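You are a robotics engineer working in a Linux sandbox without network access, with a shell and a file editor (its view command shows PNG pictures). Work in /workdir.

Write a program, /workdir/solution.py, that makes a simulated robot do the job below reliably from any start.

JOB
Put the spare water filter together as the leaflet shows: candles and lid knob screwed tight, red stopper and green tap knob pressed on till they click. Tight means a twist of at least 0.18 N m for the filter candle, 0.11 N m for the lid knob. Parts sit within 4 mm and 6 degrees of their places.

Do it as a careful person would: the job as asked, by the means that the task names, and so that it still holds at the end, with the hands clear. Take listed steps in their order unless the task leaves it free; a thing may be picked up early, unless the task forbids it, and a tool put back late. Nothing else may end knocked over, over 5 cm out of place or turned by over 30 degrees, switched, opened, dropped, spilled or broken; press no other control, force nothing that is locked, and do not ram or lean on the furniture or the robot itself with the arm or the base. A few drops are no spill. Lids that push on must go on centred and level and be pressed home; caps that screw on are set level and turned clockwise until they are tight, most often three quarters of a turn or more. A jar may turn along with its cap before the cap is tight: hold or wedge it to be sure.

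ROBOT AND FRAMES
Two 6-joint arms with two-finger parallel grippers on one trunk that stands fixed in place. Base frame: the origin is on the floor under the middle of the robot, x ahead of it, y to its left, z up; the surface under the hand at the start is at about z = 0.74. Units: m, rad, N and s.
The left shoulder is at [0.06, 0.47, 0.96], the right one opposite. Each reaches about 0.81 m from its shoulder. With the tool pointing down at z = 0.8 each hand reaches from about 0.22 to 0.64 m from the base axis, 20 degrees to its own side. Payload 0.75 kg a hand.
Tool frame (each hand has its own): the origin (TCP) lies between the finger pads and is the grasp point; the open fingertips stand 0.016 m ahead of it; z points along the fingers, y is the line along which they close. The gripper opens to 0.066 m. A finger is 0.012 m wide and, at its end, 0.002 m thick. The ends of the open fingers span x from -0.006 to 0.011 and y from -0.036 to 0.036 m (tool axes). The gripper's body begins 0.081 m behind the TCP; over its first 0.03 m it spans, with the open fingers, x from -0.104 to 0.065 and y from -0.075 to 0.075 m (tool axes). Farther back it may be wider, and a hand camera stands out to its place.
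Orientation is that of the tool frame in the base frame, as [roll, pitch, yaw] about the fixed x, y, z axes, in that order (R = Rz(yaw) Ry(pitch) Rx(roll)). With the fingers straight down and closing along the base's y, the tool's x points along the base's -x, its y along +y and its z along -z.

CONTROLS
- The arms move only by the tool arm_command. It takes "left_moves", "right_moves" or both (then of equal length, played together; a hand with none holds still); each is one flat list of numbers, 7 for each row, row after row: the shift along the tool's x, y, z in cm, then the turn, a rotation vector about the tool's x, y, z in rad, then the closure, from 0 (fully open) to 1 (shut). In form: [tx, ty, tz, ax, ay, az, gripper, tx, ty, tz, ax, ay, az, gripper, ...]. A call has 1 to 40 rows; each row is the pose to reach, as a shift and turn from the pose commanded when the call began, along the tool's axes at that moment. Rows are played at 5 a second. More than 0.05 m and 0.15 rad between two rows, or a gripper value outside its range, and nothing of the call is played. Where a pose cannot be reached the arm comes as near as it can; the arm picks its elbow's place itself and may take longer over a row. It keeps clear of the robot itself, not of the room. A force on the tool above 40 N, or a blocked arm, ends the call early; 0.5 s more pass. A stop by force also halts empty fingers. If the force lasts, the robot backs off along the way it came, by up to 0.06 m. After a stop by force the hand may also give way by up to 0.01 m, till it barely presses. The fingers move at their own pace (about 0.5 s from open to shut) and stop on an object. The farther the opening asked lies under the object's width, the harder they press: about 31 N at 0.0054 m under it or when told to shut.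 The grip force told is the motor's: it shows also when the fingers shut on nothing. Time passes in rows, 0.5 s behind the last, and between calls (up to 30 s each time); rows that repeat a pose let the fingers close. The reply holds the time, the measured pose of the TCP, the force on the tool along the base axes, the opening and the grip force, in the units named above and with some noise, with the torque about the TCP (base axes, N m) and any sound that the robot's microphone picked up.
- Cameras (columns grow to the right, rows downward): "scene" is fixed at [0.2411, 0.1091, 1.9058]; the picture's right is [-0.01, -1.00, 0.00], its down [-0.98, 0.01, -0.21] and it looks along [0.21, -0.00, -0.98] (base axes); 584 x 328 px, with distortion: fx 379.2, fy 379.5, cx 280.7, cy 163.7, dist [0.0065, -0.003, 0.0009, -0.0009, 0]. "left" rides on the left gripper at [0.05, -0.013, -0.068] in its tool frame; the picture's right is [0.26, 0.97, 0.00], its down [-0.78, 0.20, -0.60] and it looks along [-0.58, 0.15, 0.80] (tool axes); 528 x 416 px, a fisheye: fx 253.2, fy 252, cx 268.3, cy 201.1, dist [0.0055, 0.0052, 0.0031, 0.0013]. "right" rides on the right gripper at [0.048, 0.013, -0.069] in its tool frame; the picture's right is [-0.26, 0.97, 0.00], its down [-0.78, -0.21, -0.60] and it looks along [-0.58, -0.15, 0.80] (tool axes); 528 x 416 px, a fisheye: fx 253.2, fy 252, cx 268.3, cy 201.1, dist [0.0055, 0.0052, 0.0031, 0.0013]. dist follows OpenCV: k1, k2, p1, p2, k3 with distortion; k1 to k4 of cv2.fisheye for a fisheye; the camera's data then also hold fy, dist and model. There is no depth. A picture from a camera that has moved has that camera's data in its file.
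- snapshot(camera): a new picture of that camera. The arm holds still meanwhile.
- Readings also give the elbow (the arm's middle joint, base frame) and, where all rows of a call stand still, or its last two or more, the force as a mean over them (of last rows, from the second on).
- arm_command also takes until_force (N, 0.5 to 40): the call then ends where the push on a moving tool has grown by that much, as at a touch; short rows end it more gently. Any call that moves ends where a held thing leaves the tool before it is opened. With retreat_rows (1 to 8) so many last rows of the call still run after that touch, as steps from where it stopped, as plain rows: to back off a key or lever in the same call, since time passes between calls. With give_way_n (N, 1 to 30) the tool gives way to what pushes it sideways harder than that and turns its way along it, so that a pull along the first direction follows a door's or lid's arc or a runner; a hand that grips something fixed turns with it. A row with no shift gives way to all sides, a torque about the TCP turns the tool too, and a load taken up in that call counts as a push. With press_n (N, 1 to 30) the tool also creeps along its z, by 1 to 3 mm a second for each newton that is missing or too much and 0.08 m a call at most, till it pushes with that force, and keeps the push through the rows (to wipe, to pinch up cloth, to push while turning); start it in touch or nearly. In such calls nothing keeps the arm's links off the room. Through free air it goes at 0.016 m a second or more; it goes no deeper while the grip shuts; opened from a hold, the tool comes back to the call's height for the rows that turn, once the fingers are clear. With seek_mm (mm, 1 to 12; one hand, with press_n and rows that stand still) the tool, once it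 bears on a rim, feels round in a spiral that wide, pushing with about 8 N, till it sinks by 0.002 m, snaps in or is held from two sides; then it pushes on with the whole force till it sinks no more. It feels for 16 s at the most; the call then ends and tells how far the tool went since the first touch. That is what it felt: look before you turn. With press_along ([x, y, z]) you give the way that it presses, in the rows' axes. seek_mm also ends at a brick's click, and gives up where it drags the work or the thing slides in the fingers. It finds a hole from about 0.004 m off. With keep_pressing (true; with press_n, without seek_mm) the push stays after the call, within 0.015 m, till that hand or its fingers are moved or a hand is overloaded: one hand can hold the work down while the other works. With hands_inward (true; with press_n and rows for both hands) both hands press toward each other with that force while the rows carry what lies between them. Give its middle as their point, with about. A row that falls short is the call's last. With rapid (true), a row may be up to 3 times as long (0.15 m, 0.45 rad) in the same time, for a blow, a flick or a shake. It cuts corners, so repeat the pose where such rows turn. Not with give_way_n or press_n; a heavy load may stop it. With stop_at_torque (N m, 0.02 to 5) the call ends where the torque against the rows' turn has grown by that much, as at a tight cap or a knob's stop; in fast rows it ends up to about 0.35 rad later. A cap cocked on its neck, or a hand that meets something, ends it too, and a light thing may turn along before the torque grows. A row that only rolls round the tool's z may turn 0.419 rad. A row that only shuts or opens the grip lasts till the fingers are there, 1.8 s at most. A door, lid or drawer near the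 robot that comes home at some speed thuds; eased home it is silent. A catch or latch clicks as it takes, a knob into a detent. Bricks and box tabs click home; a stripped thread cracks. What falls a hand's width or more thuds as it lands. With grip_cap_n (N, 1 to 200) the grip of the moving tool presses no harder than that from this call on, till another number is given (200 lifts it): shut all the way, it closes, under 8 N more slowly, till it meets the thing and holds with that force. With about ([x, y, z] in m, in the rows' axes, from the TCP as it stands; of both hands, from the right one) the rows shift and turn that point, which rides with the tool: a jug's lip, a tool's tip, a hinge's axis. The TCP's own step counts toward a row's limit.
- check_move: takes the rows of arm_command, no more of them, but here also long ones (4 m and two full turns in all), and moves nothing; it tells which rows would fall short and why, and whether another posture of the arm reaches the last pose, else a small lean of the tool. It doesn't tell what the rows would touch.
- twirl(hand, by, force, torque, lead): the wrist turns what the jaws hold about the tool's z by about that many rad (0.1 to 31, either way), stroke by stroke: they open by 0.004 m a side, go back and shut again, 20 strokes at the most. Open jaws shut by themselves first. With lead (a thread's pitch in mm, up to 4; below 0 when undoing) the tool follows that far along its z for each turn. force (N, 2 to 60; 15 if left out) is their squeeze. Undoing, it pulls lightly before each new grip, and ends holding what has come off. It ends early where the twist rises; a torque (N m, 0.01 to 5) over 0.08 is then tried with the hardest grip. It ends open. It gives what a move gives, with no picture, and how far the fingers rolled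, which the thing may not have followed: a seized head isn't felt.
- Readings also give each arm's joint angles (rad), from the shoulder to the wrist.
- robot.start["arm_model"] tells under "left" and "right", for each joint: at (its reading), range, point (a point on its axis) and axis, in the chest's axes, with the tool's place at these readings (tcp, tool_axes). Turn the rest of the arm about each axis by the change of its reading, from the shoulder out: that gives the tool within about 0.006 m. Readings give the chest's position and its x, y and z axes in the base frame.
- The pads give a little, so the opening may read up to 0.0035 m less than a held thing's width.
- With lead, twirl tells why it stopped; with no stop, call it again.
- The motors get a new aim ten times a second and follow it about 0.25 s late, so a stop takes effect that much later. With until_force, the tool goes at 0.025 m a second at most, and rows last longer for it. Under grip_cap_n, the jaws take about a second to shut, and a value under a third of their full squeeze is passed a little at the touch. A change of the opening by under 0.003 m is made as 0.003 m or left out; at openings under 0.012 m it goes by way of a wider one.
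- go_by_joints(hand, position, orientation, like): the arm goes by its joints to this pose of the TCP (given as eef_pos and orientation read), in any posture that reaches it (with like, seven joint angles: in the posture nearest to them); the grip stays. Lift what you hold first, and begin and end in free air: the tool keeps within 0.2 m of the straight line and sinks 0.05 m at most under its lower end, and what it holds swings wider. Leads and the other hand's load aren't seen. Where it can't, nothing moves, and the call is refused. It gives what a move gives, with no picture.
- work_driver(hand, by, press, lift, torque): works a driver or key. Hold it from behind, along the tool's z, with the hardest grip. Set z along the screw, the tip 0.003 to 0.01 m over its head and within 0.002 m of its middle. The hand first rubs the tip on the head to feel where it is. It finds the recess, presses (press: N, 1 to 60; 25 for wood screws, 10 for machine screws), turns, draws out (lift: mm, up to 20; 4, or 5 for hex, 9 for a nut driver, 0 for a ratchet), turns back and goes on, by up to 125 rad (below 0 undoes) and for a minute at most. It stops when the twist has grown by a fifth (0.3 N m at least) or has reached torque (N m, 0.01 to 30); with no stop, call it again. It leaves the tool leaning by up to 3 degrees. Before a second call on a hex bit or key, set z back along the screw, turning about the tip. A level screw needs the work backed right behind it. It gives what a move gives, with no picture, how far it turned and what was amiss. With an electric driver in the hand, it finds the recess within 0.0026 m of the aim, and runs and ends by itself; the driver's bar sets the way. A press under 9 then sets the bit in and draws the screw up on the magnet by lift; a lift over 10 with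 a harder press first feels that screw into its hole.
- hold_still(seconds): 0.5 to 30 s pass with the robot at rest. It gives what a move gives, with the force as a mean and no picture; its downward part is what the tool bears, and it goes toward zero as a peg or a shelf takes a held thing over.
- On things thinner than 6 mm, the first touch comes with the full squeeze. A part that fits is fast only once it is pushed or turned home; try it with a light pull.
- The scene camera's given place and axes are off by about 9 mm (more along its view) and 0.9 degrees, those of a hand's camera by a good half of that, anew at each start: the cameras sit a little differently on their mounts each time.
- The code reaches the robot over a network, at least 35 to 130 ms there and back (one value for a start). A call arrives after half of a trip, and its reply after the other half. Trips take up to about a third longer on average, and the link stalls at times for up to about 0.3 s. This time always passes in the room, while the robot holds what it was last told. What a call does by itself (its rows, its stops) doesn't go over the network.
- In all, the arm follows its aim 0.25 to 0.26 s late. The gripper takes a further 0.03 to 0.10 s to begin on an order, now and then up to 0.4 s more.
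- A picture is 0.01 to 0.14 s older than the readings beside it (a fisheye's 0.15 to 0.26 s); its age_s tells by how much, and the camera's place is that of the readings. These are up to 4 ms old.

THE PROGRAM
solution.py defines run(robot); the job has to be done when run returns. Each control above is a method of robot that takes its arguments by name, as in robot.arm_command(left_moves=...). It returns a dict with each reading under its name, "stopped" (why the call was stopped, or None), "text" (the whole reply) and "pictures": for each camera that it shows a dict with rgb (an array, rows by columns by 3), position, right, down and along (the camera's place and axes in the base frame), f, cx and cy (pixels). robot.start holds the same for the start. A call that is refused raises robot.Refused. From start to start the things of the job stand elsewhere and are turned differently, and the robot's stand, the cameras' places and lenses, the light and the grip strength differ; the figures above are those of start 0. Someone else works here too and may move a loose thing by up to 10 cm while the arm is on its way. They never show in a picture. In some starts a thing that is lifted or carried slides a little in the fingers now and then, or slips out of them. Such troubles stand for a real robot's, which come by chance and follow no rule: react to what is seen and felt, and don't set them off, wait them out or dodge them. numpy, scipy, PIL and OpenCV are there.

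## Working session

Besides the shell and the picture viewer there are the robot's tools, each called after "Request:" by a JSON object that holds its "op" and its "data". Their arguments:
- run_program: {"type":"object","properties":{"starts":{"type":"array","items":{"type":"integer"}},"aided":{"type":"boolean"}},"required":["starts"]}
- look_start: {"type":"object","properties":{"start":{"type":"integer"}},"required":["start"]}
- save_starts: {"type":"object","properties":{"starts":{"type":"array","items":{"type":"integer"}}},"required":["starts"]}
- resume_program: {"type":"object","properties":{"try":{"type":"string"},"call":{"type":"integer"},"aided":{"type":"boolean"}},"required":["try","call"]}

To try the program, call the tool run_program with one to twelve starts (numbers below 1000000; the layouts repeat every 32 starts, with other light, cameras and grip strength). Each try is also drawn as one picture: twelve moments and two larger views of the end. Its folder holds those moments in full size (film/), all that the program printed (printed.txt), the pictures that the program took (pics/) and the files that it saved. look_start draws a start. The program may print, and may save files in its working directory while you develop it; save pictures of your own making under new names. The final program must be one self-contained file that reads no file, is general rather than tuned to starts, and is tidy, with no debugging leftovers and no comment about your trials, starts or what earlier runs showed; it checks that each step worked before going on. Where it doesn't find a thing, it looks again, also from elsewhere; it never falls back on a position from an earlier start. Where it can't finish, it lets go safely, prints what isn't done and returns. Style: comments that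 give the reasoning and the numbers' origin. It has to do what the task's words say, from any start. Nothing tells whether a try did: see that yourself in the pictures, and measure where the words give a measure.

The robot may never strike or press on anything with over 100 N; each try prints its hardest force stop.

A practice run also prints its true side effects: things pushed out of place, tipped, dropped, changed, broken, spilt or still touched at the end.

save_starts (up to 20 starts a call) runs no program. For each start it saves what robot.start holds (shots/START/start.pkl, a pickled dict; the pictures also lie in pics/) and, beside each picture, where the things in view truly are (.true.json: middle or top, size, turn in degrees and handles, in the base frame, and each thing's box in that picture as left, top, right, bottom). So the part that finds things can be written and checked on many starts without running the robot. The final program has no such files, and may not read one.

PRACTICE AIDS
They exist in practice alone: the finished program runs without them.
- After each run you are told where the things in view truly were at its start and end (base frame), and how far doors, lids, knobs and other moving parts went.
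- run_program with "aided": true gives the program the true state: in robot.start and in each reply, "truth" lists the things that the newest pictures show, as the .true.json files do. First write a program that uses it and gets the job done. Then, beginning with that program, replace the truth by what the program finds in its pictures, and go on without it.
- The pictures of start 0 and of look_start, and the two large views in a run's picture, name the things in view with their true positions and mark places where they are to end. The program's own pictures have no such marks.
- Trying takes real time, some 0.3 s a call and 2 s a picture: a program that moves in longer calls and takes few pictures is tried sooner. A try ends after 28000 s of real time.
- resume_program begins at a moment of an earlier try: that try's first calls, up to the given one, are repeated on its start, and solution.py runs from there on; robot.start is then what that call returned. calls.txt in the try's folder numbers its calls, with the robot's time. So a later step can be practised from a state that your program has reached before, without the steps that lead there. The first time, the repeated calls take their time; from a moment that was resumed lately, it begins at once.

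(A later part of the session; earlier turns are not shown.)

```bash
cd /workdir; cat src/a_*.py src/b_*.py
```

```text
import re

import cv2
import numpy as np
from scipy.spatial import ConvexHull
from scipy.spatial.transform import Rotation

MM = 0.001
DEG = np.pi / 180
UP = np.array([0.0, 0.0, 1.0])


class Trouble(Exception):
    """A step that could not be done; the message says which and why."""


# ----------------------------------------------------------------------------
# Rigid motions. Poses are 4x4 matrices; leading axes hold batches of them.
# ----------------------------------------------------------------------------

def shift(x=0.0, y=0.0, z=0.0):
    place = np.stack(np.broadcast_arrays(x, y, z), -1)
    T = np.tile(np.eye(4), place.shape[:-1] + (1, 1))
    T[..., :3, 3] = place
    return T


def spin(axis, angle):
    """A turn about the axis 'x', 'y' or 'z'."""
    angle = np.asarray(angle, float)
    i, j = {"x": (1, 2), "y": (2, 0), "z": (0, 1)}[axis]
    T = np.tile(np.eye(4), angle.shape + (1, 1))
    T[..., i, i] = T[..., j, j] = np.cos(angle)
    T[..., j, i] = np.sin(angle)
    T[..., i, j] = -np.sin(angle)
    return T


def pose(place, axes):
    T = np.eye(4)
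    T[:3, :3], T[:3, 3] = axes, place
    return T


def inv(T):
    U = np.array(T, float)
    U[..., :3, :3] = np.swapaxes(T[..., :3, :3], -1, -2)
    U[..., :3, 3] = -np.einsum("...ji,...j->...i", T[..., :3, :3], T[..., :3, 3])
    return U


def apply(T, points):
    points = np.asarray(points, float)
    if points.ndim == 1:
        return T[..., :3, :3] @ points + T[..., :3, 3]
    return points @ np.swapaxes(T[..., :3, :3], -1, -2) + T[..., None, :3, 3]


def twist(x):
    """The pose for six numbers: a shift, then a rotation vector."""
    return pose(x[:3], cv2.Rodrigues(np.array(x[3:6], float))[0])


def untwist(T):
    return np.r_[T[:3, 3], Rotation.from_matrix(T[:3, :3]).as_rotvec()]


def norm(v):
    return np.linalg.norm(v, axis=-1)


def unit(v):
    return v / (norm(v)[..., None] + 1e-12)


def wrap(angle):
    return (angle + np.pi) % (2 * np.pi) - np.pi


def angle_between(a, b):
    return np.arctan2(norm(np.cross(a, b)), np.sum(a * b, -1))


def turn_onto(a, b):
    """The smallest turn that takes direction a to direction b."""
    return twist(np.r_[0, 0, 0, unit(np.cross(a, b)) * angle_between(a, b)])


def millimetres(*rows):
    return np.array(rows, float) * MM


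# ----------------------------------------------------------------------------
# The arms
# ----------------------------------------------------------------------------

# Link lengths, and the angle by which the upper arm's dog-leg sets the elbow off, as in robot.start["arm_model"].
UPPER_ARM, FOREARM, HAND, DOG_LEG = 0.3059, 0.3, 0.1997, 0.1974
SHOULDER = {"left": np.array([0.06, 0.47, 0.96]), "right": np.array([0.06, -0.47, 0.96])}
# Waist, shoulder, elbow, forearm roll, wrist pitch, wrist roll. These ranges lie inside the robot's own: they keep the
# elbow and the wrist from straightening (singular), and the hand from folding onto the forearm.
JOINT_LOW = np.array([-1.2, -1.5, 0.40, -2.2, 0.25, -2.9])
JOINT_HIGH = np.array([2.0, 1.21, 2.75, 2.2, 1.95, 2.9])
FULL_OPENING = 0.066
# The hand cameras' places in the tool frame as the robot gives them (shift, rotation vector).
GIVEN_MOUNT = {"left": twist([0.0479, -0.0127, -0.07, -0.5434, -0.4185, 1.2642]),
               "right": twist([0.0479, 0.0127, -0.07, -0.4477, -0.5825, 1.7592])}
# Half the play that friction leaves each joint when its aim is ramped to and fro (rad), without the shoulder's load.
DEAD_BAND = np.array([2.5, -1.5, 4.0, 2.3, 3.5, 2.0]) * 1e-3
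# The joints' springs (N m a rad), from the force readings as single aims are moved with the hand blocked.
STIFFNESS = np.array([70, 300, 230, 25, 72, 7])


class Link:
    """The robot and its newest readings."""

    def __init__(self, robot):
        self.robot = robot
        self.reply = robot.start
        self.sounds = []

    def call(self, control, **arguments):
        reply = getattr(self.robot, control)(**arguments)
        if "left_eef_pos" in reply:
            self.reply = reply
        self.sounds += re.findall(r"heard: (.*)", reply["text"])
        return reply


class Arm:
    """One arm, addressed in true poses.

    The joints read off by constant angles and the shoulder stands a little off its place, so the true pose of the
    tool is base * (ideal arm at reading + offsets). Both, and the camera's mount, are found by calibrate().
    """

    def __init__(self, link, side):
        self.link, self.side = link, side
        self.sign = 1 if side == "right" else -1
        self.shoulder = SHOULDER[side]
        self.offsets, self.base, self.mount = np.zeros(6), np.eye(4), GIVEN_MOUNT[side]
        self.cast = np.zeros(3)
        self.aim, self.sag = self.q, np.zeros(6)
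        self.closure = 0.0
        self.held = None

    # Kinematics

    def chain(self, q):
        """The frames after each joint of the ideal arm; the last is the tool's."""
        q = np.asarray(q, float)
        waist = shift(*self.shoulder) @ spin("z", self.sign * q[..., 0])
        upper = waist @ spin("y", q[..., 1] + DOG_LEG)
        elbow = upper @ shift(z=UPPER_ARM) @ spin("y", q[..., 2] - DOG_LEG)
        roll = elbow @ shift(z=FOREARM) @ spin("z", self.sign * q[..., 3])
        wrist = roll @ spin("y", q[..., 4])
        return waist, upper, elbow, roll, wrist, wrist @ spin("z", self.sign * q[..., 5]) @ shift(z=HAND)

    def ideal_ik(self, T):
        """Joint angles of the ideal arm with the elbow up; NaN beyond its reach."""
        wrist = T[..., :3, 3] - HAND * T[..., :3, 2] - self.shoulder
        d = norm(wrist)
        waist = np.arctan2(wrist[..., 1], wrist[..., 0])
        line = np.arctan2(norm(wrist[..., :2]), wrist[..., 2])
        with np.errstate(invalid="ignore"):
            upper = line - np.arccos((UPPER_ARM**2 + d * d - FOREARM**2) / (2 * UPPER_ARM * d))
            fore = line + np.arccos((FOREARM**2 + d * d - UPPER_ARM**2) / (2 * FOREARM * d))
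        M = spin("y", -fore) @ spin("z", -waist) @ T
        return np.stack([self.sign * waist, upper - DOG_LEG, fore - upper + DOG_LEG,
                         self.sign * np.arctan2(M[..., 1, 2], M[..., 0, 2]),
                         np.arctan2(norm(M[..., :2, 2]), M[..., 2, 2]),
                         self.sign * np.arctan2(M[..., 2, 1], -M[..., 2, 0])], -1)

    def fk(self, q):
        return self.base @ self.chain(q + self.offsets)[-1]

    def ik(self, T):
        return self.ideal_ik(inv(self.base) @ T) - self.offsets

    def strain(self, q):
        """How awkward a posture is: 0 well inside the joints' ranges, infinite outside them."""
        room = np.minimum(q - JOINT_LOW, JOINT_HIGH - q)
        cost = (np.clip(1 - room / [0.2, 0.2, 0.3, 0.9, 0.4, 0.4], 0, 1) ** 2).sum(-1)
        return np.where((room >= 0).all(-1), cost, np.inf)

    # Readings

    def reading(self, name):
        return self.link.reply[f"{self.side}_{name}"]

    @property
    def q(self):
        """The joint readings, taken from the pose reading, which is the less noisy of the two."""
        axes = Rotation.from_euler("xyz", self.reading("orientation")).as_matrix()
        q = self.ideal_ik(pose(self.reading("eef_pos"), axes))
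        coarse = np.delete(np.array(self.reading("joint angles"), float), 2)
        return q if abs(q - coarse).max() < 0.03 else coarse

    @property
    def tool(self):
        return self.fk(self.q)

    @property
    def width(self):
        return self.reading("grip_width")

    @property
    def load(self):
        """The upward force on the tool."""
        return self.reading("wrist_force")[2]

    @property
    def twist(self):
        """The clockwise torque of a tool that points down: the mean of the reading and the last joint's spring."""
        return (self.reading("torque")[2] + self.sign * STIFFNESS[5] * (self.aim - self.q)[5]) / 2

    # Motion

    def rows(self, aims, closures):
        """Rows for arm_command that lead through these joint aims."""
        steps = inv(self.chain(self.aim)[-1]) @ self.chain(aims)[-1]
        turns = Rotation.from_matrix(steps[:, :3, :3]).as_rotvec()
        return np.c_[steps[:, :3, 3] * 100, turns, np.broadcast_to(closures, len(aims))].ravel().tolist()

    def play(self, aims, closures=None, free=True, **options):
        """One arm_command; the sag is learnt from it unless the hand may be bearing on something. Returns why it was
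        stopped, or None."""
        closures = np.atleast_1d(self.closure if closures is None else closures)
        before = self.q
        reply = self.link.call("arm_command", **{f"{self.side}_moves": self.rows(aims, closures)}, **options)
        self.closure = float(closures[-1])
        if reply["stopped"]:
            # The robot has put the commanded pose where the tool is, or beside it on the row's line.
            self.aim = self.q + self.sag * ("row's line" in reply["stopped"])
        elif free:
            self.learn_sag(before, aims)
        else:
            self.aim = aims[-1]
        return reply["stopped"]

    def nudge(self, aim):
        """A small step in or near touch. The row is repeated, so that the force is read as a mean."""
        return self.play(np.array([aim] * 3), free=False)

    def relax(self):
        """Take the load off the joints' springs, so that nothing jumps when the fingers open."""
        self.nudge(self.q + self.sag)

    def band(self):
        """Friction lets each joint rest this far (rad) to either side of its aim; the shoulder's grows with its load."""
        reach = norm((self.chain(self.q)[3][:3, 3] - self.shoulder)[:2])
        return DEAD_BAND + [0, 0.028 * reach, 0, 0, 0, 0]

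    def learn_sag(self, before, aims):
        """A joint that has just been driven along trails its aim by sag + heading * band."""
        line = np.vstack([self.aim, aims])
        band, lag = self.band(), aims[-1] - self.q
        rest = before.copy()
        heading = np.zeros(6)
        for aim in line[1:]:
            pulled = np.clip(rest, aim - self.sag - band, aim - self.sag + band)
            heading = np.where(pulled != rest, np.sign(pulled - rest), heading)
            rest = pulled
        driven = (heading != 0) & (abs(line[-1] - self.sag - rest) > 0.9 * band)
        self.sag = np.where(driven, lag - heading * band, np.clip(self.sag, lag - band, lag + band))
        self.aim = aims[-1]

    def follow(self, path, speed=0.04, **options):
        """Play a line through joint aims, easing in and out; speed is in m a row."""
        path = np.vstack([self.aim, path])
        fine = np.vstack([np.linspace(a, b, 24, endpoint=False) for a, b in zip(path, path[1:])] + [path[-1]])
        T = self.chain(fine)[-1]
        cosine = (np.einsum("nij,nij->n", T[1:, :3, :3], T[:-1, :3, :3]) - 1) / 2
        effort = np.maximum(norm(np.diff(T[:, :3, 3], axis=0)) / speed,
                            np.arccos(np.clip(cosine, -1, 1)) / min(0.12, 5 * speed))
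        length = np.r_[0, np.cumsum(effort + 1e-9)]
        pace = np.ones(int(np.ceil(length[-1])))
        if len(pace) > 2:
            pace = np.r_[0.3, 0.7, pace[2:], 0.7, 0.3]
        marks = np.cumsum(pace) / pace.sum() * length[-1]
        aims = np.stack([np.interp(marks, length, column) for column in fine.T], 1)
        # 20 rows of 0.12 rad keep a call's rotation vectors clear of their wrap at pi.
        for start in range(0, len(aims), 20):
            stopped = self.play(aims[start:start + 20], **options)
            if stopped:
                return stopped
        return None

    def glide(self, T, speed=0.02, **options):
        """Move the tool along a straight line to T, each joint aimed ahead by its friction."""
        start = self.tool
        step = untwist(inv(start) @ T)
        count = int(norm(step[:3]) / 0.015 + norm(step[3:]) / 0.1) + 1
        line = self.ik(np.array([start @ twist(step * (k + 1) / count) for k in range(count)]))
        if not np.isfinite(line).all():
            raise Trouble(f"a straight move leaves the {self.side} arm's reach")
        line[:, 5] = np.unwrap(np.r_[self.q[5], line[:, 5]])[1:]
        return self.follow(self.lead(line), speed, **options)

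    def lead(self, line):
        """Aims that make the joints follow this line; one that has next to no way to go is left alone."""
        heading = np.sign(np.diff(np.vstack([self.q, line]), axis=0))
        matters = abs(line - self.q) > 2e-3
        return np.where(matters, line + self.sag + heading * self.band(), self.aim)

    def settle(self, T, tolerance=1.2 * MM):
        """Glide to T until the readings agree; a turn counts by what it does 0.1 m from the TCP."""
        for _ in range(4):
            miss = untwist(inv(T) @ self.tool)
            if max(norm(miss[:3]), 0.1 * norm(miss[3:])) < tolerance or self.glide(T):
                return

    def slopes(self, point):
        """How a point that rides with the tool moves with each joint."""
        q = self.q
        return (apply(self.fk(q + 1e-4 * np.eye(6)), point) - apply(self.fk(q), point)).T / 1e-4

    def wrist_aim(self, point, move):
        """Aims that shift a riding point sideways by `move` with the wrist alone, whose steps are the finest."""
        slope = self.slopes(point)[:2, 3:]
        step = np.linalg.solve(slope.T @ slope + np.diag([1e-3, 1e-3, 0.1]), slope.T @ move[:2])
        step = np.r_[0, 0, 0, np.clip(step, -0.02, 0.02)]
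        return np.where(abs(step) > 1e-3, self.q + step + self.sag + np.sign(step) * self.band(), self.aim)

    def trim(self, point, goal, tolerance=0.4 * MM):
        """Bring a riding point over goal."""
        for _ in range(5):
            miss = goal - apply(self.tool, point)
            if norm(miss[:2]) < tolerance or self.play(self.wrist_aim(point, miss)[None]):
                return

    def sink(self, point, goal, step):
        """Lower a riding point by a small step. Only the shoulder goes down and the wrist keeps the point over goal,
        so that the other joints' jerks stay out of it and a blocked step does not push sideways."""
        slope = self.slopes(point)[:, 1]
        turn = -step / slope[2]
        aim = self.wrist_aim(point, goal - apply(self.tool, point) - slope * turn)
        aim[1] = max(aim[1], self.q[1] + self.sag[1] + self.band()[1]) + turn
        return self.nudge(aim)

    def spring(self, force):
        """How far the aims must lie beyond the joints for the tool to press straight down with that force."""
        return -force * self.slopes(np.zeros(3))[2] / STIFFNESS

    def grip(self, opening):
        closure = float(np.clip(1 - opening / FULL_OPENING, 0, 1))
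        if closure != self.closure:
            self.play(np.array([self.aim] * 2), closure, free=False)
```

```bash
cd /workdir; cat src/c_*.py
```

```text
# ----------------------------------------------------------------------------
# Shapes. Lengths are given in mm, measured from the parts' outlines in hand-camera pictures.
# ----------------------------------------------------------------------------

TABLE = 0.74


def circle(count):
    angles = np.linspace(0, 2 * np.pi, int(count), endpoint=False)
    return np.c_[np.cos(angles), np.sin(angles), 0 * angles]


class Solid:
    """A solid of revolution about the z axis of `at`; its (radius, height) profile runs with the material on the left."""

    CELL, BORDER = 0.5 * MM, 50 * MM

    def __init__(self, profile, colour=None, at=np.eye(4)):
        self.profile, self.colour, self.at, self.back = millimetres(*profile), colour, at, inv(at)
        self.edges = np.diff(self.profile, axis=0)
        self.normals = unit(self.edges[:, ::-1] * [1, -1])
        self.field = None

    def distance(self, points):
        """Signed distance from the surface, looked up in a table; it levels off at BORDER."""
        if self.field is None:
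            corners = (self.profile + self.BORDER) / self.CELL
            whole = np.vstack([corners, (corners * [-1, 1] + [2 * self.BORDER / self.CELL, 0])])
            inside = np.zeros(np.ceil(corners.max(0) + self.BORDER / self.CELL).astype(int)[::-1], np.uint8)
            cv2.fillPoly(inside, list(np.round(whole).astype(np.int32).reshape(2, -1, 2)), 1)
            self.field = self.CELL * (cv2.distanceTransform(1 - inside, cv2.DIST_L2, 5)
                                      - cv2.distanceTransform(inside, cv2.DIST_L2, 5))
        p = apply(self.back, points)
        cells = [np.clip((v + self.BORDER) / self.CELL + 0.5, 0, n - 1).astype(int)
                 for v, n in zip((p[:, 2], np.hypot(p[:, 0], p[:, 1])), self.field.shape)]
        return self.field[cells[0], cells[1]]

    def hides(self, points, eye):
        """Which points this solid hides from the eye: the rays are cut with each cone and disc of its surface."""
        p = apply(self.back, points)
        ray = apply(self.back, eye) - p
        length = norm(ray)[:, None]
        (px, py, pz), (dx, dy, dz) = p.T[:, :, None], (ray / length).T[:, :, None]
        (r0, z0), (dr, rise) = self.profile[:-1].T, self.edges.T
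        with np.errstate(all="ignore"):
            t = (z0 - pz) / dz
            along = (np.hypot(px + t * dx, py + t * dy) - r0) / dr
            hit = (rise == 0) & (t > MM) & (t < length) & (along > 0) & (along < 1)
            slope = dr / rise
            r = r0 + slope * (pz - z0)
            a, b = dx * dx + dy * dy - (slope * dz) ** 2, px * dx + py * dy - r * slope * dz
            root = np.sqrt(b * b - a * (px * px + py * py - r * r))
            for t in ((-b - root) / a, (-b + root) / a):
                along = (pz + t * dz - z0) / rise
                hit |= (t > MM) & (t < length) & (along > 0) & (along < 1)
        return hit.any(1)

    def skin(self, gap=4 * MM):
        rings = [start + edge * f for start, edge in zip(self.profile, self.edges)
                 for f in np.arange(0, 1, min(1, 3 * gap / norm(edge)))]
        return apply(self.at, np.vstack([circle(1 + 2 * np.pi * r / gap) * r + UP * z for r, z in rings]))

    def outline(self, eye, gap):
        """Points where the surface turns away from the eye, and the directions that lead out of the silhouette."""
        eye = apply(self.back, eye)
        points, outward = [], []
        for i, (r, z) in enumerate(self.profile[:-1]):
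            before, after = self.normals[i - 1], self.normals[i]
            if r > 0 and before[0] * after[1] - before[1] * after[0] > 0:
                e = circle(np.clip(2 * np.pi * r / gap, 16, 120))
                p = e * r + UP * z
                n0, n1 = e * before[0] + UP * before[1], e * after[0] + UP * after[1]
                turns = (n0 * (eye - p)).sum(1) * (n1 * (eye - p)).sum(1) < 0
                points.append(p[turns])
                outward.append(across(e[:, [1, 0, 2]] * [-1, 1, 0], eye - p, n0 + n1)[turns])
            cosine = (r - after[1] * (eye[2] - z) / max(after[0], 1e-9)) / (norm(eye[:2]) + 1e-9)
            if after[0] > 0.1 and abs(cosine) < 1:
                count = max(1, int(norm(self.edges[i]) / gap))
                line = self.profile[i] + (np.arange(count)[:, None] + 0.5) / count * self.edges[i]
                for angle in np.arctan2(eye[1], eye[0]) + np.arccos(cosine) * np.array([1, -1]):
                    e = np.array([np.cos(angle), np.sin(angle), 0])
                    points.append(line[:, :1] * e + line[:, 1:] * UP)
                    outward.append(np.tile(e * after[0] + UP * after[1], (count, 1)))
        points, outward = apply(self.at, np.vstack(points)), np.vstack(outward) @ self.at[:3, :3].T
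        return points, outward


class Ring:
    """A circle on a surface where a colour ends. `facing` is the surface's normal and `outward` leads out of the colour,
    both as (radial, axial)."""

    def __init__(self, radius, height, facing, outward, colour, at=np.eye(4)):
        self.radius, self.height, self.colour, self.at = radius * MM, height * MM, colour, at
        self.facing, self.outward = facing, outward

    def outline(self, eye, gap):
        e = circle(np.clip(2 * np.pi * self.radius / gap, 16, 120))
        p = e * self.radius + UP * self.height
        sight = unit(apply(inv(self.at), eye) - p)
        seen = ((e * self.facing[0] + UP * self.facing[1]) * sight).sum(1) > 0.25
        outward = across(e[:, [1, 0, 2]] * [-1, 1, 0], sight, e * self.outward[0] + UP * self.outward[1])
        return apply(self.at, p[seen]), outward[seen] @ self.at[:3, :3].T


def across(tangent, sight, side):
    """The direction across an edge as the eye sees it, toward the given side."""
    n = unit(np.cross(tangent, sight))
    return n * np.sign((n * side).sum(1))[:, None]


class Block:
    """A box between two corners."""

    def __init__(self, low, high, colour=None, at=np.eye(4)):
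        (self.low, self.high), self.colour, self.at, self.back = millimetres(low, high), colour, at, inv(at)

    def distance(self, points):
        p = apply(self.back, points)
        out = np.maximum(self.low - p, p - self.high)
        return norm(np.maximum(out, 0)) + np.minimum(out.max(1), 0)

    def hides(self, points, eye):
        p = apply(self.back, points)
        with np.errstate(all="ignore"):
            t = (np.array([self.low, self.high])[:, None] - p) / (apply(self.back, eye) - p)
        return np.maximum(t.min(0).max(1), 0.01) < np.minimum(t.max(0).min(1), 1)

    def skin(self, gap=8 * MM):
        axes = [np.linspace(a, b, int((b - a) / gap) + 2) for a, b in zip(self.low, self.high)]
        p = np.stack(np.meshgrid(*axes), -1).reshape(-1, 3)
        return apply(self.at, p[((p == self.low) | (p == self.high)).sum(1) >= 2])

    def outline(self, eye, gap):
        """The border of the -y face: that of a thin sheet seen from its front."""
        (x0, y, z0), (x1, _, z1) = self.low, self.high
        corners = apply(self.at, [(x0, y, z0), (x1, y, z0), (x1, y, z1), (x0, y, z1)])
        sides = np.repeat(np.roll(corners, -1, 0) - corners, 20, 0)
        points = np.repeat(corners, 20, 0) + sides * np.tile(np.linspace(0.05, 0.95, 20), 4)[:, None]
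        return points, across(sides, eye - points, points - corners.mean(0))


def cylinder(radius, low, high, colour=None, at=np.eye(4)):
    return Solid([(0, low), (radius, low), (radius, high), (0, high)], colour, at)


class Kind:
    """A sort of thing: the solids it takes up, the marks by which it is seen (its solids, if none are given), and
    the keys, marks which show how a round thing is turned."""

    def __init__(self, name, solids, marks=None, keys=()):
        self.name, self.solids, self.marks, self.keys = name, solids, marks or solids, list(keys)
        self.skin = np.vstack([solid.skin() for solid in solids])
        self.low, self.high = self.skin.min(0), self.skin.max(0)
        self.middle = (self.low + self.high) / 2
        self.reach = norm(self.skin - self.middle).max()
        self.radius, self.height = self.high[0], self.high[2]
        self.rests = [np.eye(4)]


class Thing:
    """A thing of the job. T is its pose in the base frame, or in the tool frame while an arm holds it. Its carrier is
    the thing on which it sits; once that is where the leaflet wants it, it is fitted."""

    def __init__(self, kind, T):
        self.kind, self.T = kind, T
        self.arm = self.carrier = None
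        self.fitted = False
        self.rested = []
        self.marks = kind.marks

    @property
    def name(self):
        return self.kind.name

    @property
    def middle(self):
        return apply(self.T, self.kind.middle)

    @property
    def lies(self):
        return self.T[2, 2] < 0.9

    def rides_on(self, other):
        return self.carrier is not None and (self.carrier is other or self.carrier.rides_on(other))

    def distance(self, points):
        p = apply(inv(self.T), points)
        return np.min([solid.distance(p) for solid in self.kind.solids], 0)


def lying(height, droop=0.0):
    """On its side, the axis along x; `height` is that of the thing's origin, `droop` the tilt of its top."""
    return shift(z=height * MM) @ spin("y", np.pi / 2 + droop)


# Each thing's origin is on its axis at its lowest point as built in; z is up. The crock's tap points along -y, and
# the leaflet has the chamber's candle sockets on the tap's side and the stopper's hole opposite.
PEG = shift(0, -0.1205, 0.056)
STOPPER_HOLE = shift(0, 0.036, 0.0098)
SOCKETS = [shift(x, -0.012, 0.0065) for x in (-0.030, 0.030)]
HOLDER_HOLES = [shift(x, 0, 0.016) for x in (-0.062, 0.0023, 0.0623)]
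SIDEWAYS, UPWARD = (1, 0), (0, 1)

TAP = [cylinder(8, 78, 112, "white", shift(z=0.040) @ spin("x", np.pi / 2)),
       Solid([(0, -40), (5, -40), (10, -24), (10, -2), (4, -2), (4, 7), (0, 7)], "white", PEG)]
CROCK_SHELL = Solid([(0, 0), (74, 0), (78, 5), (78, 120), (72, 120), (72, 22), (5, 22), (5, 35), (0, 35)])
CROCK = Kind("crock", [CROCK_SHELL] + TAP, [Solid([(0, 2), (74.4, 2), (77.8, 5.3), (78, 119.5), (0, 119.5)], "cream")], TAP)
CHAMBER = Kind("upper chamber",
               [Solid([(0, 0), (62, 0), (62, 10), (75, 11), (76, 95), (72, 95), (72, 14), (59, 13), (59, 4), (0, 4)])],
               [Solid([(0, 0), (62, 0), (62, 10), (75, 11.7), (76, 95), (0, 95)], "sky")],
               [Ring(9.5, 0, UPWARD, SIDEWAYS, "brass", socket) for socket in SOCKETS])
LID_BODY = Solid([(0, 0), (68, 0), (68, 8), (77, 8), (77, 10.3), (11.2, 18), (11.2, 34), (0, 34)], "sky")
LID = Kind("lid", [LID_BODY, cylinder(3, 34, 44)], [LID_BODY])
COLLAR = Kind("collar", [Solid([(66.2, 0), (71, 0), (71, 8), (80.8, 8), (80.5, 19.7), (66.2, 19.7), (66.2, 0)], "blue")])
CARTRIDGE = Kind("cartridge", [Solid([(0, 0), (21.8, 0), (21.8, 74), (20, 76), (0, 76)], "white")])
SEAL = Kind("seal", [Solid([(9.7, 0), (18.2, 0), (18.2, 10), (9.7, 10), (9.7, 0)], "black")])
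TAP_KNOB = Kind("tap knob", [Solid([(0, 0), (11.8, 0), (11.3, 19), (0, 19)], "green")])
LID_KNOB = Kind("lid knob", [cylinder(15.5, 0, 21, "black")])
STOPPER = Kind("stopper", [Solid([(0, 0), (4.5, 0), (4.5, 6), (11, 6), (11, 10), (7, 10), (7, 41), (0, 41)], "red")])
CANDLE_BODY = Solid([(0, 0), (4, 0), (4, 8), (18, 8), (18, 18), (17.3, 18), (17.3, 72), (16.4, 76), (14.3, 79.2), (11, 81.4),
                     (7, 82), (0, 82)], "candle")
CANDLE = Kind("candle", [CANDLE_BODY], [CANDLE_BODY, Ring(18, 18, SIDEWAYS, UPWARD, "blue")])
HOLDER = Kind("holder", [Block((-90, -28, 0), (90, 28, 16))],
              [Ring(5.5, 0, UPWARD, SIDEWAYS, "hole", hole) for hole in HOLDER_HOLES])
LEAFLET_SHEET = Block((-210, 0, 0), (210, 4, 297), "white", shift(y=-0.0965) @ spin("x", -27 * DEG))
LEAFLET = Kind("leaflet", [LEAFLET_SHEET, Block((-210, -20, 0), (210, 96, 140))], [LEAFLET_SHEET])
STOPPER.rests = [lying(12.2, 7.4 * DEG)]
CANDLE.rests = [lying(18.5, 1.5 * DEG)]
STOPPER.stud, CANDLE.stud = 6 * MM, 8.5 * MM

# A finger's cross-sections in the tool frame: z, then x from and to, then y from and to beyond half the opening.
FINGER = millimetres((15.1, -0.8, 9.4, -0.1, 0), (5.2, -4.7, 12, 1.1, 3.5), (-14.9, -10.7, 15.5, 2.4, 13.4),
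                     (-38.6, -19.1, 20.6, 4.7, 22.5), (-46.8, -21.9, 28.1, 5.4, 23.7), (-53.4, -24.3, 28.7, 6.1, 24.3),
                     (-63, -20, 22, 7, 26), (-81, -20, 20, 7, 27))


def finger_corners(opening, steps):
    """The four long edges of both fingers, as an array of finger, section, corner, xyz."""
    marks = np.arange(0, len(FINGER) - 1 + 1e-9, 1 / steps)
    z, x0, x1, y0, y1 = (np.interp(marks, np.arange(len(FINGER)), column) for column in FINGER.T)
    return np.array([np.stack([np.c_[x, side * (y + opening / 2), z]
                               for x, y in ((x0, y0), (x1, y0), (x1, y1), (x0, y1))], 1) for side in (1, -1)])
```

```bash
cd /workdir; cat src/d_*.py
```

```text
# ----------------------------------------------------------------------------
# Seeing. A thing is found by its colour, then its model's outline is fitted to the edges in the pictures.
# ----------------------------------------------------------------------------

def over(value, level, width):
    return np.clip(0.5 + 0.5 * (value - level) / width, 0, 1)


def every(*tests):
    return np.minimum.reduce(tests)


# Colours in u = log(red/green), v = log(blue/green) and l = mean log brightness, which shading leaves much alone.
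# Each camera's cast is taken out by bringing the table's wood to WOOD.
WOOD = np.array([0.17, -0.31, 4.62])
COLOURS = {
    "sky": lambda u, v, l: every(over(v, 0.0, 0.06), over(-u, 0.08, 0.05), over(-v, -0.45, 0.08), over(l, 3.9, 0.2)),
    "blue": lambda u, v, l: every(over(v, 0.25, 0.2), over(v - u, 0.6, 0.2)),
    "wood": lambda u, v, l: every(over(u - v, 0.36, 0.06), over(-u, -0.32, 0.05), over(l, 3.6, 0.2)),
    "cream": lambda u, v, l: every(over(v - u, -0.34, 0.07), over(u - v, 0.06, 0.07), over(l, 3.7, 0.2)),
    "white": lambda u, v, l: every(over(v - u, -0.25, 0.1), over(l, 4.1, 0.2), over(u, -0.12, 0.05)),
    "candle": lambda u, v, l: np.maximum(COLOURS["white"](u, v, l + 0.4), COLOURS["blue"](u, v, l)),
    "black": lambda u, v, l: every(over(-l, -4.15, 0.2), over(v, -0.26, 0.08), over(-v, -0.3, 0.08), over(-u, -0.4, 0.1)),
    "hole": lambda u, v, l: every(over(-l, -4.2, 0.3), over(-v, -0.1, 0.1)),
    "finger": lambda u, v, l: every(over(-l, -4.6, 0.2), over(v, -0.16, 0.08), over(u, -0.2, 0.06), over(-v, -0.25, 0.08)),
    "red": lambda u, v, l: over(u + v / 2, 0.38, 0.15),
    "brass": lambda u, v, l: over(-v, 0.3, 0.15),
    "green": lambda u, v, l: every(over(-u, 0.15, 0.2), over(-v, 0.2, 0.1)),
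}


def sample(image, pixels):
    flat = np.ascontiguousarray(pixels.reshape(-1, pixels.shape[-2], 2), np.float32)
    values = cv2.remap(image, flat, None, cv2.INTER_LINEAR, borderMode=cv2.BORDER_REPLICATE)
    return values.reshape(pixels.shape[:-1] + image.shape[2:])


class View:
    """A hand camera's picture, with the posture in which it was taken."""

    def __init__(self, arm, picture):
        self.arm, self.lens, self.opening = arm, picture, arm.width
        u, _, vt = np.linalg.svd(np.stack([picture["right"], picture["down"], picture["along"]], 1))
        self.q = arm.ideal_ik(pose(picture["position"], u @ vt) @ inv(GIVEN_MOUNT[arm.side]))
        self.rgb = cv2.GaussianBlur(picture["rgb"].astype(np.float32), (0, 0), 0.7)
        log = np.log(self.rgb + 6)
        u, v, l = log[..., 0] - log[..., 1], log[..., 2] - log[..., 1], log.mean(2)
        wood = (u - v > 0.35) & (l > 3.8) & (u > 0.05) & (u < 0.35)
        if wood.sum() > 15000:
            arm.cast = np.array([np.median(channel[wood]) for channel in (u, v, l)]) - WOOD
        self.log = log
        self.uvl = [channel - np.float32(cast) for channel, cast in zip((u, v, l), arm.cast)]
        self.likeness = {}
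        self.nudge = np.eye(4)
        self.mask_fingers()

    @property
    def camera(self):
        return self.nudge @ self.arm.fk(self.q) @ self.arm.mount

    def seen_from(self, thing):
        """A thing's pose in the camera's frame."""
        return inv(self.arm.mount if thing.arm is self.arm else self.camera) @ thing.T

    def like(self, colour):
        if colour not in self.likeness:
            self.likeness[colour] = COLOURS[colour](*self.uvl).astype(np.float32)
        return self.likeness[colour]

    def project(self, points):
        """Camera frame to pixels, by OpenCV's fisheye model."""
        lens, k = self.lens, self.lens["dist"]
        r = np.hypot(points[..., 0], points[..., 1]) + 1e-12
        t = np.minimum(np.arctan2(r, points[..., 2]), 1.5)
        s = t * t
        scale = t * (1 + s * (k[0] + s * (k[1] + s * (k[2] + s * k[3])))) / r
        return np.stack([lens["f"] * scale * points[..., 0] + lens["cx"],
                         lens["fy"] * scale * points[..., 1] + lens["cy"]], -1)

    def mask_fingers(self):
        """`fingers` is 1 on the fingers; `usable` is 1 inside the lens's circle and clear of them."""
        mask = np.zeros(self.rgb.shape[:2], np.uint8)
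        corners = finger_corners(self.opening, 2)
        rings = np.stack([corners, (corners + np.roll(corners, -1, 2)) / 2], 3).reshape(2, -1, 8, 3)
        for finger in np.round(16 * self.project(apply(inv(self.arm.mount), rings))).astype(np.int32):
            for a, b in zip(finger, finger[1:]):
                for k in range(8):
                    cv2.fillConvexPoly(mask, cv2.convexHull(np.array([a[k], a[k - 1], b[k], b[k - 1]])), 1, 8, 4)
        rows, columns = np.indices(mask.shape)
        self.lit = (np.hypot(columns - self.lens["cx"], rows - self.lens["cy"]) < 268).astype(np.float32)
        self.lit[:4] = self.lit[-4:] = self.lit[:, :4] = self.lit[:, -4:] = 0
        self.fingers = mask.astype(np.float32)
        self.usable = self.lit * (1 - cv2.dilate(mask, np.ones((7, 7), np.uint8)))

    def open_ground(self, world):
        """`usable` without what the tall things cover."""
        mask = self.usable.copy()
        for thing in world:
            if thing.kind in (CROCK, CHAMBER) and thing.arm is None:
                points = apply(self.seen_from(thing), thing.kind.solids[0].skin(15 * MM))
                if points[:, 2].min() > 0:
                    cv2.fillConvexPoly(mask, cv2.convexHull(self.project(points).astype(np.int32)), 0)
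        return mask

    def outline(self, thing, others):
        """The visible stretches of a thing's marks: (colour, points, outward directions) in the camera's frame."""
        T = self.seen_from(thing)
        middle = apply(T, thing.kind.middle)
        size = np.arcsin(min(1, thing.kind.reach / norm(middle)))
        if angle_between(middle, UP) > 1.05 + size:
            return []
        covers = [(inv(T), thing.kind)]
        for other in others:
            if other is not thing and other.arm in (None, self.arm):
                U = self.seen_from(other)
                there = apply(U, other.kind.middle)
                if (norm(there) - other.kind.reach < norm(middle) + thing.kind.reach
                        and angle_between(there, middle) < size + np.arcsin(min(1, other.kind.reach / norm(there)))):
                    covers.append((inv(U), other.kind))
        stretches = []
        for mark in thing.marks:
            points, outward = mark.outline(inv(T)[:3, 3], max(1.5 * MM, 0.018 * norm(middle)))
            points, outward = apply(T, points), outward @ T[:3, :3].T
            clear = points + 0.8 * MM * (outward - unit(points))
            seen = np.ones(len(points), bool)
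            for back, kind in covers:
                for solid in kind.solids:
                    seen[seen] = ~solid.hides(apply(back, clear[seen]), back[:3, 3])
            if seen.sum() > 2:
                stretches.append((mark.colour, points[seen], outward[seen]))
        return stretches

    def finger_outline(self):
        """The same for the fingers' own edges, which show where the camera sits on the hand."""
        corners = apply(inv(self.arm.mount), finger_corners(self.opening, 4)[:, :21])
        points = ((corners[:, 1:] + corners[:, :-1]) / 2).reshape(-1, 3)
        normal = unit(np.cross(np.diff(corners, axis=1).reshape(-1, 3), points))
        ahead, behind = (sample(self.fingers, self.project(points + s * normal * norm(points)[:, None]))
                         for s in (0.01, -0.01))
        rim = abs(ahead - behind) > 0.9
        return [("finger", points[rim], (normal * np.sign(behind - ahead)[:, None])[rim])]

    def edges(self, colour, points, outward, reach):
        """Search across the outline, `reach` pixels either way, for where the colour ends.

        Returns how far out (pixels) the edge lies, how a point's shift changes that, and which points are in sight and
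        which of those have an edge."""
        pixels = self.project(points)
        slopes = np.stack([(self.project(points + 1e-6 * e) - pixels) / 1e-6 for e in np.eye(3)], 2)
        along = np.einsum("nij,nj->ni", slopes, np.cross(unit(points), outward))
        normal = unit(along[:, ::-1] * [1, -1])
        normal *= np.sign(np.einsum("ni,nij,nj->n", normal, slopes, outward))[:, None]
        steps = np.arange(-reach - 4, reach + 4.01, 0.5)
        line = pixels[:, None] + steps[:, None] * normal[:, None]
        total = np.cumsum(np.c_[np.zeros(len(line)), sample(self.like(colour), line)], 1)
        j = np.arange(8, len(steps) - 8)
        drop = (total[:, j] - total[:, j - 6] - total[:, j + 7] + total[:, j + 1]) / 6
        if reach < 6:
            # Stains, shade and odd backgrounds defeat the colour test, so close by any sharp change counts for half.
            log = sample(self.log, line)
            drop = np.maximum(drop, 0) + 0.5 * np.minimum(norm(log[:, j - 3] - log[:, j + 3]) / 0.5, 1)
        best = np.argmax(drop * (1 - 0.3 * (steps[j] / reach) ** 2), 1)
        rows = np.arange(len(line))
        # The colour test says which edge it is; the steepest change of the raw colour says where exactly.
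        profile = sample(self.rgb, line[rows[:, None], j[best][:, None] + np.arange(-8, 9)])
        shade = np.einsum("nkc,nc->nk", profile, profile[:, 2:5].mean(1) - profile[:, 12:15].mean(1))
        slope = np.maximum(shade[:, 2:-4] - shade[:, 4:-2], 0)
        slope = np.maximum(slope - 0.5 * slope.max(1, keepdims=True), 0)
        offset = steps[j[best]] + 0.5 * (slope @ np.arange(-5, 6)) / (slope.sum(1) + 1e-6)
        usable = self.lit if colour == "finger" else self.usable
        in_sight = sample(usable, pixels) > 0.99
        found = in_sight & (drop[rows, best] > 0.4) & (sample(usable, pixels + offset[:, None] * normal) > 0.99)
        return offset, np.einsum("ni,nij->nj", normal, slopes), in_sight, found

    def equations(self, stretches, reach):
        """Weighted normal equations for a small motion (in the camera's frame) that takes an outline to its edges."""
        H, g, counts = np.zeros((6, 6)), np.zeros(6), np.zeros(2)
        for colour, points, outward in stretches:
            offset, slope, in_sight, found = self.edges(colour, points, outward, reach)
            J = np.c_[slope, np.cross(points, slope)]
            # Neighbouring edge points err alike (facets, shading), so each counts as good to 1.2 pixels only.
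            scale = max(0.8, reach / 4)
            weight = found / (1 + (offset / scale) ** 2) / (1.5 * scale) ** 2
            H += J.T @ (J * weight[:, None])
            g += J.T @ (weight * offset)
            counts += in_sight.sum(), (found & (abs(offset) < 2)).sum()
        return H, g, counts


def carry(T):
    """The 6x6 matrix that takes a small motion from the frame T into the frame in which T is given."""
    R, p = T[:3, :3], T[:3, 3]
    return np.block([[R, np.cross(p, R.T).T], [np.zeros((3, 3)), R]])


# How far things may lie from where they are expected (standard deviations of shift and turn).
ON_TABLE = np.array([0.03, 0.03, 0.3 * MM, 0.002, 0.002, 0.5])
# How far an arm's joint offsets, base and camera mount lie from the ideal (the task's figures for readings and
# cameras), and how far a single posture lies from what these explain.
ARM_SPREAD = np.r_[0.015, 0.015, 0.015, 0.05, 0.05, 0.05, millimetres(9, 3, 3), [0.005] * 3, millimetres(3, 3, 5.5),
                   [0.006] * 3]
POSTURE_SPREAD = np.r_[[0.3 * MM] * 3, [0.0012] * 3]


def adjust(views, spreads, world, reaches, arms=()):
    """Least squares for the poses of the things in `spreads`, and for the calibration of `arms`, over all views.

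    `spreads` maps each thing to its freedom: along and about the axes of the base frame (of the tool, if it is held),
    at its middle. Returns for each thing how many outline points are in sight and how many of them lie on an edge."""
    things = list(spreads)
    prior = np.concatenate([spreads[t] for t in things] + [POSTURE_SPREAD] * len(views) + [ARM_SPREAD] * len(arms))
    slot = {item: slice(6 * k, 6 * k + 6) for k, item in enumerate(things + list(views))}
    slot.update({arm: slice(6 * len(slot) + 18 * k, 6 * len(slot) + 18 * k + 18) for k, arm in enumerate(arms)})
    x = np.zeros(len(prior))
    for arm in arms:
        x[slot[arm]] = np.r_[arm.offsets, untwist(shift(*-arm.shoulder) @ arm.base @ shift(*arm.shoulder)),
                             untwist(inv(GIVEN_MOUNT[arm.side]) @ arm.mount)]
    first = {thing: (thing.T, shift(*thing.middle)) for thing in things}
    for view in views:
        view.nudge = np.eye(4)
    for reach in reaches:
        H, g = np.diag(prior ** -2.0), -x / prior**2
        counts = {thing: np.zeros(2) for thing in things}
        for view in views:
            arm, camera = view.arm, view.camera
            # How the parameters move what the camera sees: by its mount (all), and by the arm (what isn't in the hand).
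            by_mount, by_arm = np.zeros((2, 6, len(x)))
            by_arm[:, slot[view]] = -carry(inv(camera) @ shift(*camera[:3, 3]))
            if arm in arms:
                joints = zip(arm.chain(view.q + arm.offsets), (5, 4, 4, 5, 4, 5), (arm.sign, 1, 1, arm.sign, 1, arm.sign))
                turns = np.array([sign * carry(inv(camera) @ arm.base @ T)[:, axis] for T, axis, sign in joints]).T
                by_arm[:, slot[arm]][:, :12] = -np.c_[turns, carry(inv(camera) @ shift(*arm.shoulder))]
                by_mount[:, slot[arm]][:, 12:] = -np.eye(6)
                h, b, _ = view.equations(view.finger_outline(), reach)
                share = 2 / len(views)  # the fingers look the same in every view
                H += share * by_mount.T @ h @ by_mount
                g += share * by_mount.T @ b
            for thing in things:
                h, b, count = view.equations(view.outline(thing, world), reach)
                if count[0]:
                    A = by_mount + (by_arm if thing.arm is None else 0)
                    A[:, slot[thing]] = carry(inv(camera if thing.arm is None else arm.mount) @ shift(*thing.middle))
                    H += A.T @ h @ A
                    g += A.T @ b
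                    counts[thing] += count
        x += np.linalg.solve(H, g)
        for thing, (T, centre) in first.items():
            thing.T = centre @ twist(x[slot[thing]]) @ inv(centre) @ T
        for arm in arms:
            values = x[slot[arm]]
            arm.offsets = values[:6].copy()
            arm.base = shift(*arm.shoulder) @ twist(values[6:12]) @ shift(*-arm.shoulder)
            arm.mount = GIVEN_MOUNT[arm.side] @ twist(values[12:])
        for view in views:
            centre = shift(*(view.arm.fk(view.q) @ view.arm.mount)[:3, 3])
            view.nudge = centre @ twist(x[slot[view]]) @ inv(centre)
            if arms:
                view.mask_fingers()
    return counts


def match(views, thing, world, span=0.0, step=MM):
    """Shift a thing over the table to where its colour best fills its outline and ends there. Returns that score, which
    is about 0.7 for a thing in plain sight and 0 for none, and notes on the thing how many outline points are in sight."""
    line = np.arange(-round(span / step), round(span / step) + 1) * step
    shifts = np.stack(np.meshgrid(line, line, [0]), -1).reshape(-1, 3)
    total, weight = np.zeros((2, len(shifts)))
    for view in views:
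        moves = shifts @ view.camera[:3, :3]
        for colour, points, outward in view.outline(thing, world):
            # Samples on both sides of the outline, out to a step or to 3 pixels.
            depth = np.array([-1, -0.5, 0.5, 1])[:, None, None] * max(step, 0.012 * norm(points[0]))
            pixels = view.project(points + depth * outward + moves[:, None, None])
            like, usable = sample(view.like(colour), pixels), sample(view.usable, pixels).min(1)
            inside, outside = like[:, :2].mean(1), like[:, 2:].mean(1)
            total += (usable * (inside - np.minimum(outside, inside + 0.3))).sum(1)
            weight += usable.sum(1)
    scores = total / (weight + 10 + 0.1 * weight.max())
    thing.T, thing.in_sight = shift(*shifts[scores.argmax()]) @ thing.T, weight[scores.argmax()]
    return scores.max()


def find_turn(views, thing, world):
    """Turn a round thing till its keys lie on their colour. Returns the score there."""
    start, thing.marks = thing.T, thing.kind.keys
    turns, scores = start @ spin("z", np.arange(0, 360, 6) * DEG), []
    for thing.T in turns:
        scores.append(match(views, thing, world, step=2.5 * MM))
    thing.T, thing.marks = turns[np.argmax(scores)], thing.kind.marks + thing.kind.keys
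    return max(scores)


# The ground within the arms' reach, at the table's height, in cells of 4 mm.
CELL = 4 * MM
CELLS = np.stack(np.meshgrid(np.arange(0.1, 0.95, CELL), np.arange(-0.8, 0.8, CELL), [TABLE], indexing="ij"), -1)[:, :, 0]


def colour_map(views, colour, height, world=()):
    """For each cell, how much of the colour the views show at that height over it; near views count more."""
    total, weight = np.zeros((2,) + CELLS.shape[:2], np.float32)
    for view in views:
        points = apply(inv(view.camera), CELLS + height * UP)
        pixels = view.project(points)
        w = sample(view.open_ground(world), pixels) * (0.25 / norm(points)) ** 2
        total += w * sample(view.like(colour), pixels)
        weight += w
    return total / (weight + 0.1)


def table_top(views):
    """For each cell, how far it lies inside the table's edge: that of the hull of the largest stretch of wood."""
    wood = cv2.morphologyEx((colour_map(views, "wood", 0) > 0.5).astype(np.uint8), cv2.MORPH_OPEN, np.ones((3, 3)))
    outlines = cv2.findContours(wood, cv2.RETR_EXTERNAL, cv2.CHAIN_APPROX_SIMPLE)[0]
    if not outlines:
        raise Trouble("the table is not to be seen")
    top = cv2.fillConvexPoly(0 * wood, cv2.convexHull(max(outlines, key=cv2.contourArea)), 1)
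    return CELL * cv2.distanceTransform(np.pad(top, 1), cv2.DIST_L2, 5)[1:-1, 1:-1]


def blobs(values, radius):
    """A map that is high where a patch about that wide stands out from its surroundings."""
    size = radius / CELL
    return cv2.GaussianBlur(values, (0, 0), size / 2) - 0.7 * cv2.GaussianBlur(values, (0, 0), 2 * size)


def peaks(values, apart, count):
    """The cells with the highest values, at least `apart` from each other."""
    values, found = values.copy(), []
    while len(found) < count and values.max() > 0.03:
        found.append(CELLS[np.unravel_index(values.argmax(), values.shape)])
        values[norm(CELLS - found[-1]) < apart] = 0
    return found


def nearest(views, place, count=8):
    """The views that have a place in sight from closest by."""
    def distance(view):
        point = apply(inv(view.camera), place)
        return norm(point) * (3 - 2 * sample(view.usable, view.project(point[None]))[0])
    return sorted(views, key=distance)[:count]


def search(views, kind, world, allowed, count=5, fit=True):
    """The likeliest places on the allowed cells for a thing of this kind, as (score, thing), the best first."""
    found = []
    for rest in kind.rests:
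        middle = apply(rest, kind.middle * UP)
        height, radius = (kind.height, 6 * MM) if kind is HOLDER else (middle[2], min(kind.radius, 0.1))
        cells = (CELLS + max(height, 8 * MM) * UP).reshape(-1, 3)
        free = np.all([allowed.ravel()] + [other.distance(cells) > MM for other in world if other.arm is None], 0)
        values = blobs(colour_map(views, kind.marks[0].colour, height, world), radius) * free.reshape(allowed.shape)
        yaws = np.arange(0, 360, 30) * DEG if rest[2, 2] < 0.9 else [0]
        if kind is LEAFLET:
            yaws = np.arange(-130, -49, 10) * DEG
        if kind is HOLDER:
            values, turned = holes_in_line(values)
        for cell in peaks(values, 1.5 * radius, count):
            if kind is HOLDER:
                yaws = turned.flat[norm(CELLS - cell).argmin()] + np.array([0, np.pi])
            close = nearest(views, cell)
            tries = [Thing(kind, shift(*cell) @ spin("z", yaw) @ shift(*-middle[:2]) @ rest) for yaw in yaws]
            scores = [match(close, thing, world, radius, radius / 5) for thing in tries]
            for k in np.argsort(scores)[::-1][:3]:
                if fit:
                    adjust(close, {tries[k]: ON_TABLE}, world, (12, 12, 6, 3) if kind.reach > 0.07 else (5, 4, 3))
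                found.append((match(close, tries[k], world) if fit else scores[k], tries[k]))
    return sorted(found, key=lambda pair: -pair[0])


def holes_in_line(values):
    """From a map of dark spots: for each cell, how well it is the middle one of the holder's three, and along what."""
    values = np.maximum(values, 0)
    wide = cv2.dilate(values, np.ones((3, 3)))
    yaws = np.arange(0, 180, 3) * DEG
    steps = np.round(np.c_[np.cos(yaws), np.sin(yaws)] * HOLDER_HOLES[2][0, 3] / CELL).astype(int)
    fits = np.array([np.cbrt(values * np.roll(wide, step, (0, 1)) * np.roll(wide, -step, (0, 1))) for step in steps])
    return fits.max(0), yaws[fits.argmax(0)]


def share_out(views, kinds, world, allowed, fit=True):
    """Find one thing for each entry of `kinds` and add it to the world. Where kinds look alike, a place goes to the
    one that fits it best. Returns the kinds that were not found."""
    wanted = list(kinds)
    found = [pair for kind in dict.fromkeys(kinds) for pair in search(views, kind, world, allowed, fit=fit)]
    for score, thing in sorted(found, key=lambda pair: -pair[0]):
        if thing.kind in wanted and score > 0.15 and not any(overlap(thing, other) for other in world):
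            wanted.remove(thing.kind)
            world.append(thing)
    return wanted


def overlap(thing, other):
    """Whether two things that look alike are so close that they can only be one and the same."""
    alike = any({thing.kind, other.kind} <= group for group in ({SEAL, LID_KNOB}, {CANDLE, CARTRIDGE}))
    return alike and other.arm is None and norm(thing.middle - other.middle) < thing.kind.radius + 5 * MM


def first_sight(views, arms):
    """Calibrate the arms and find all things in the survey's views. Returns the things, the kinds that are missing,
    and the table's map."""
    world, missing = [], []
    # The three big blue parts are plain to see even through uncalibrated arms, so they come first.
    table = table_top(views)
    for kind in (COLLAR, LID, CHAMBER):
        missing += share_out(views, [kind], world, table > 10 * MM, fit=False)
    adjust(views, dict.fromkeys(world, ON_TABLE), world, (30, 30, 20, 20, 12, 8, 5, 3), arms)
    table = table_top(views)
    missing += share_out(views, [CROCK, LEAFLET], world, table > 10 * MM)
    for crock in [thing for thing in world if thing.kind is CROCK]:
        find_turn(nearest(views, crock.middle), crock, world)
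    for kinds in ([CANDLE, CANDLE, CARTRIDGE, TAP_KNOB, STOPPER], [SEAL, SEAL, LID_KNOB], [HOLDER]):
        missing += share_out(views, kinds, world, table > 10 * MM)
    adjust(views, {thing: ON_TABLE for thing in world if thing.kind is not LEAFLET}, world, (4, 3, 2), arms)
    return world, missing, table
```

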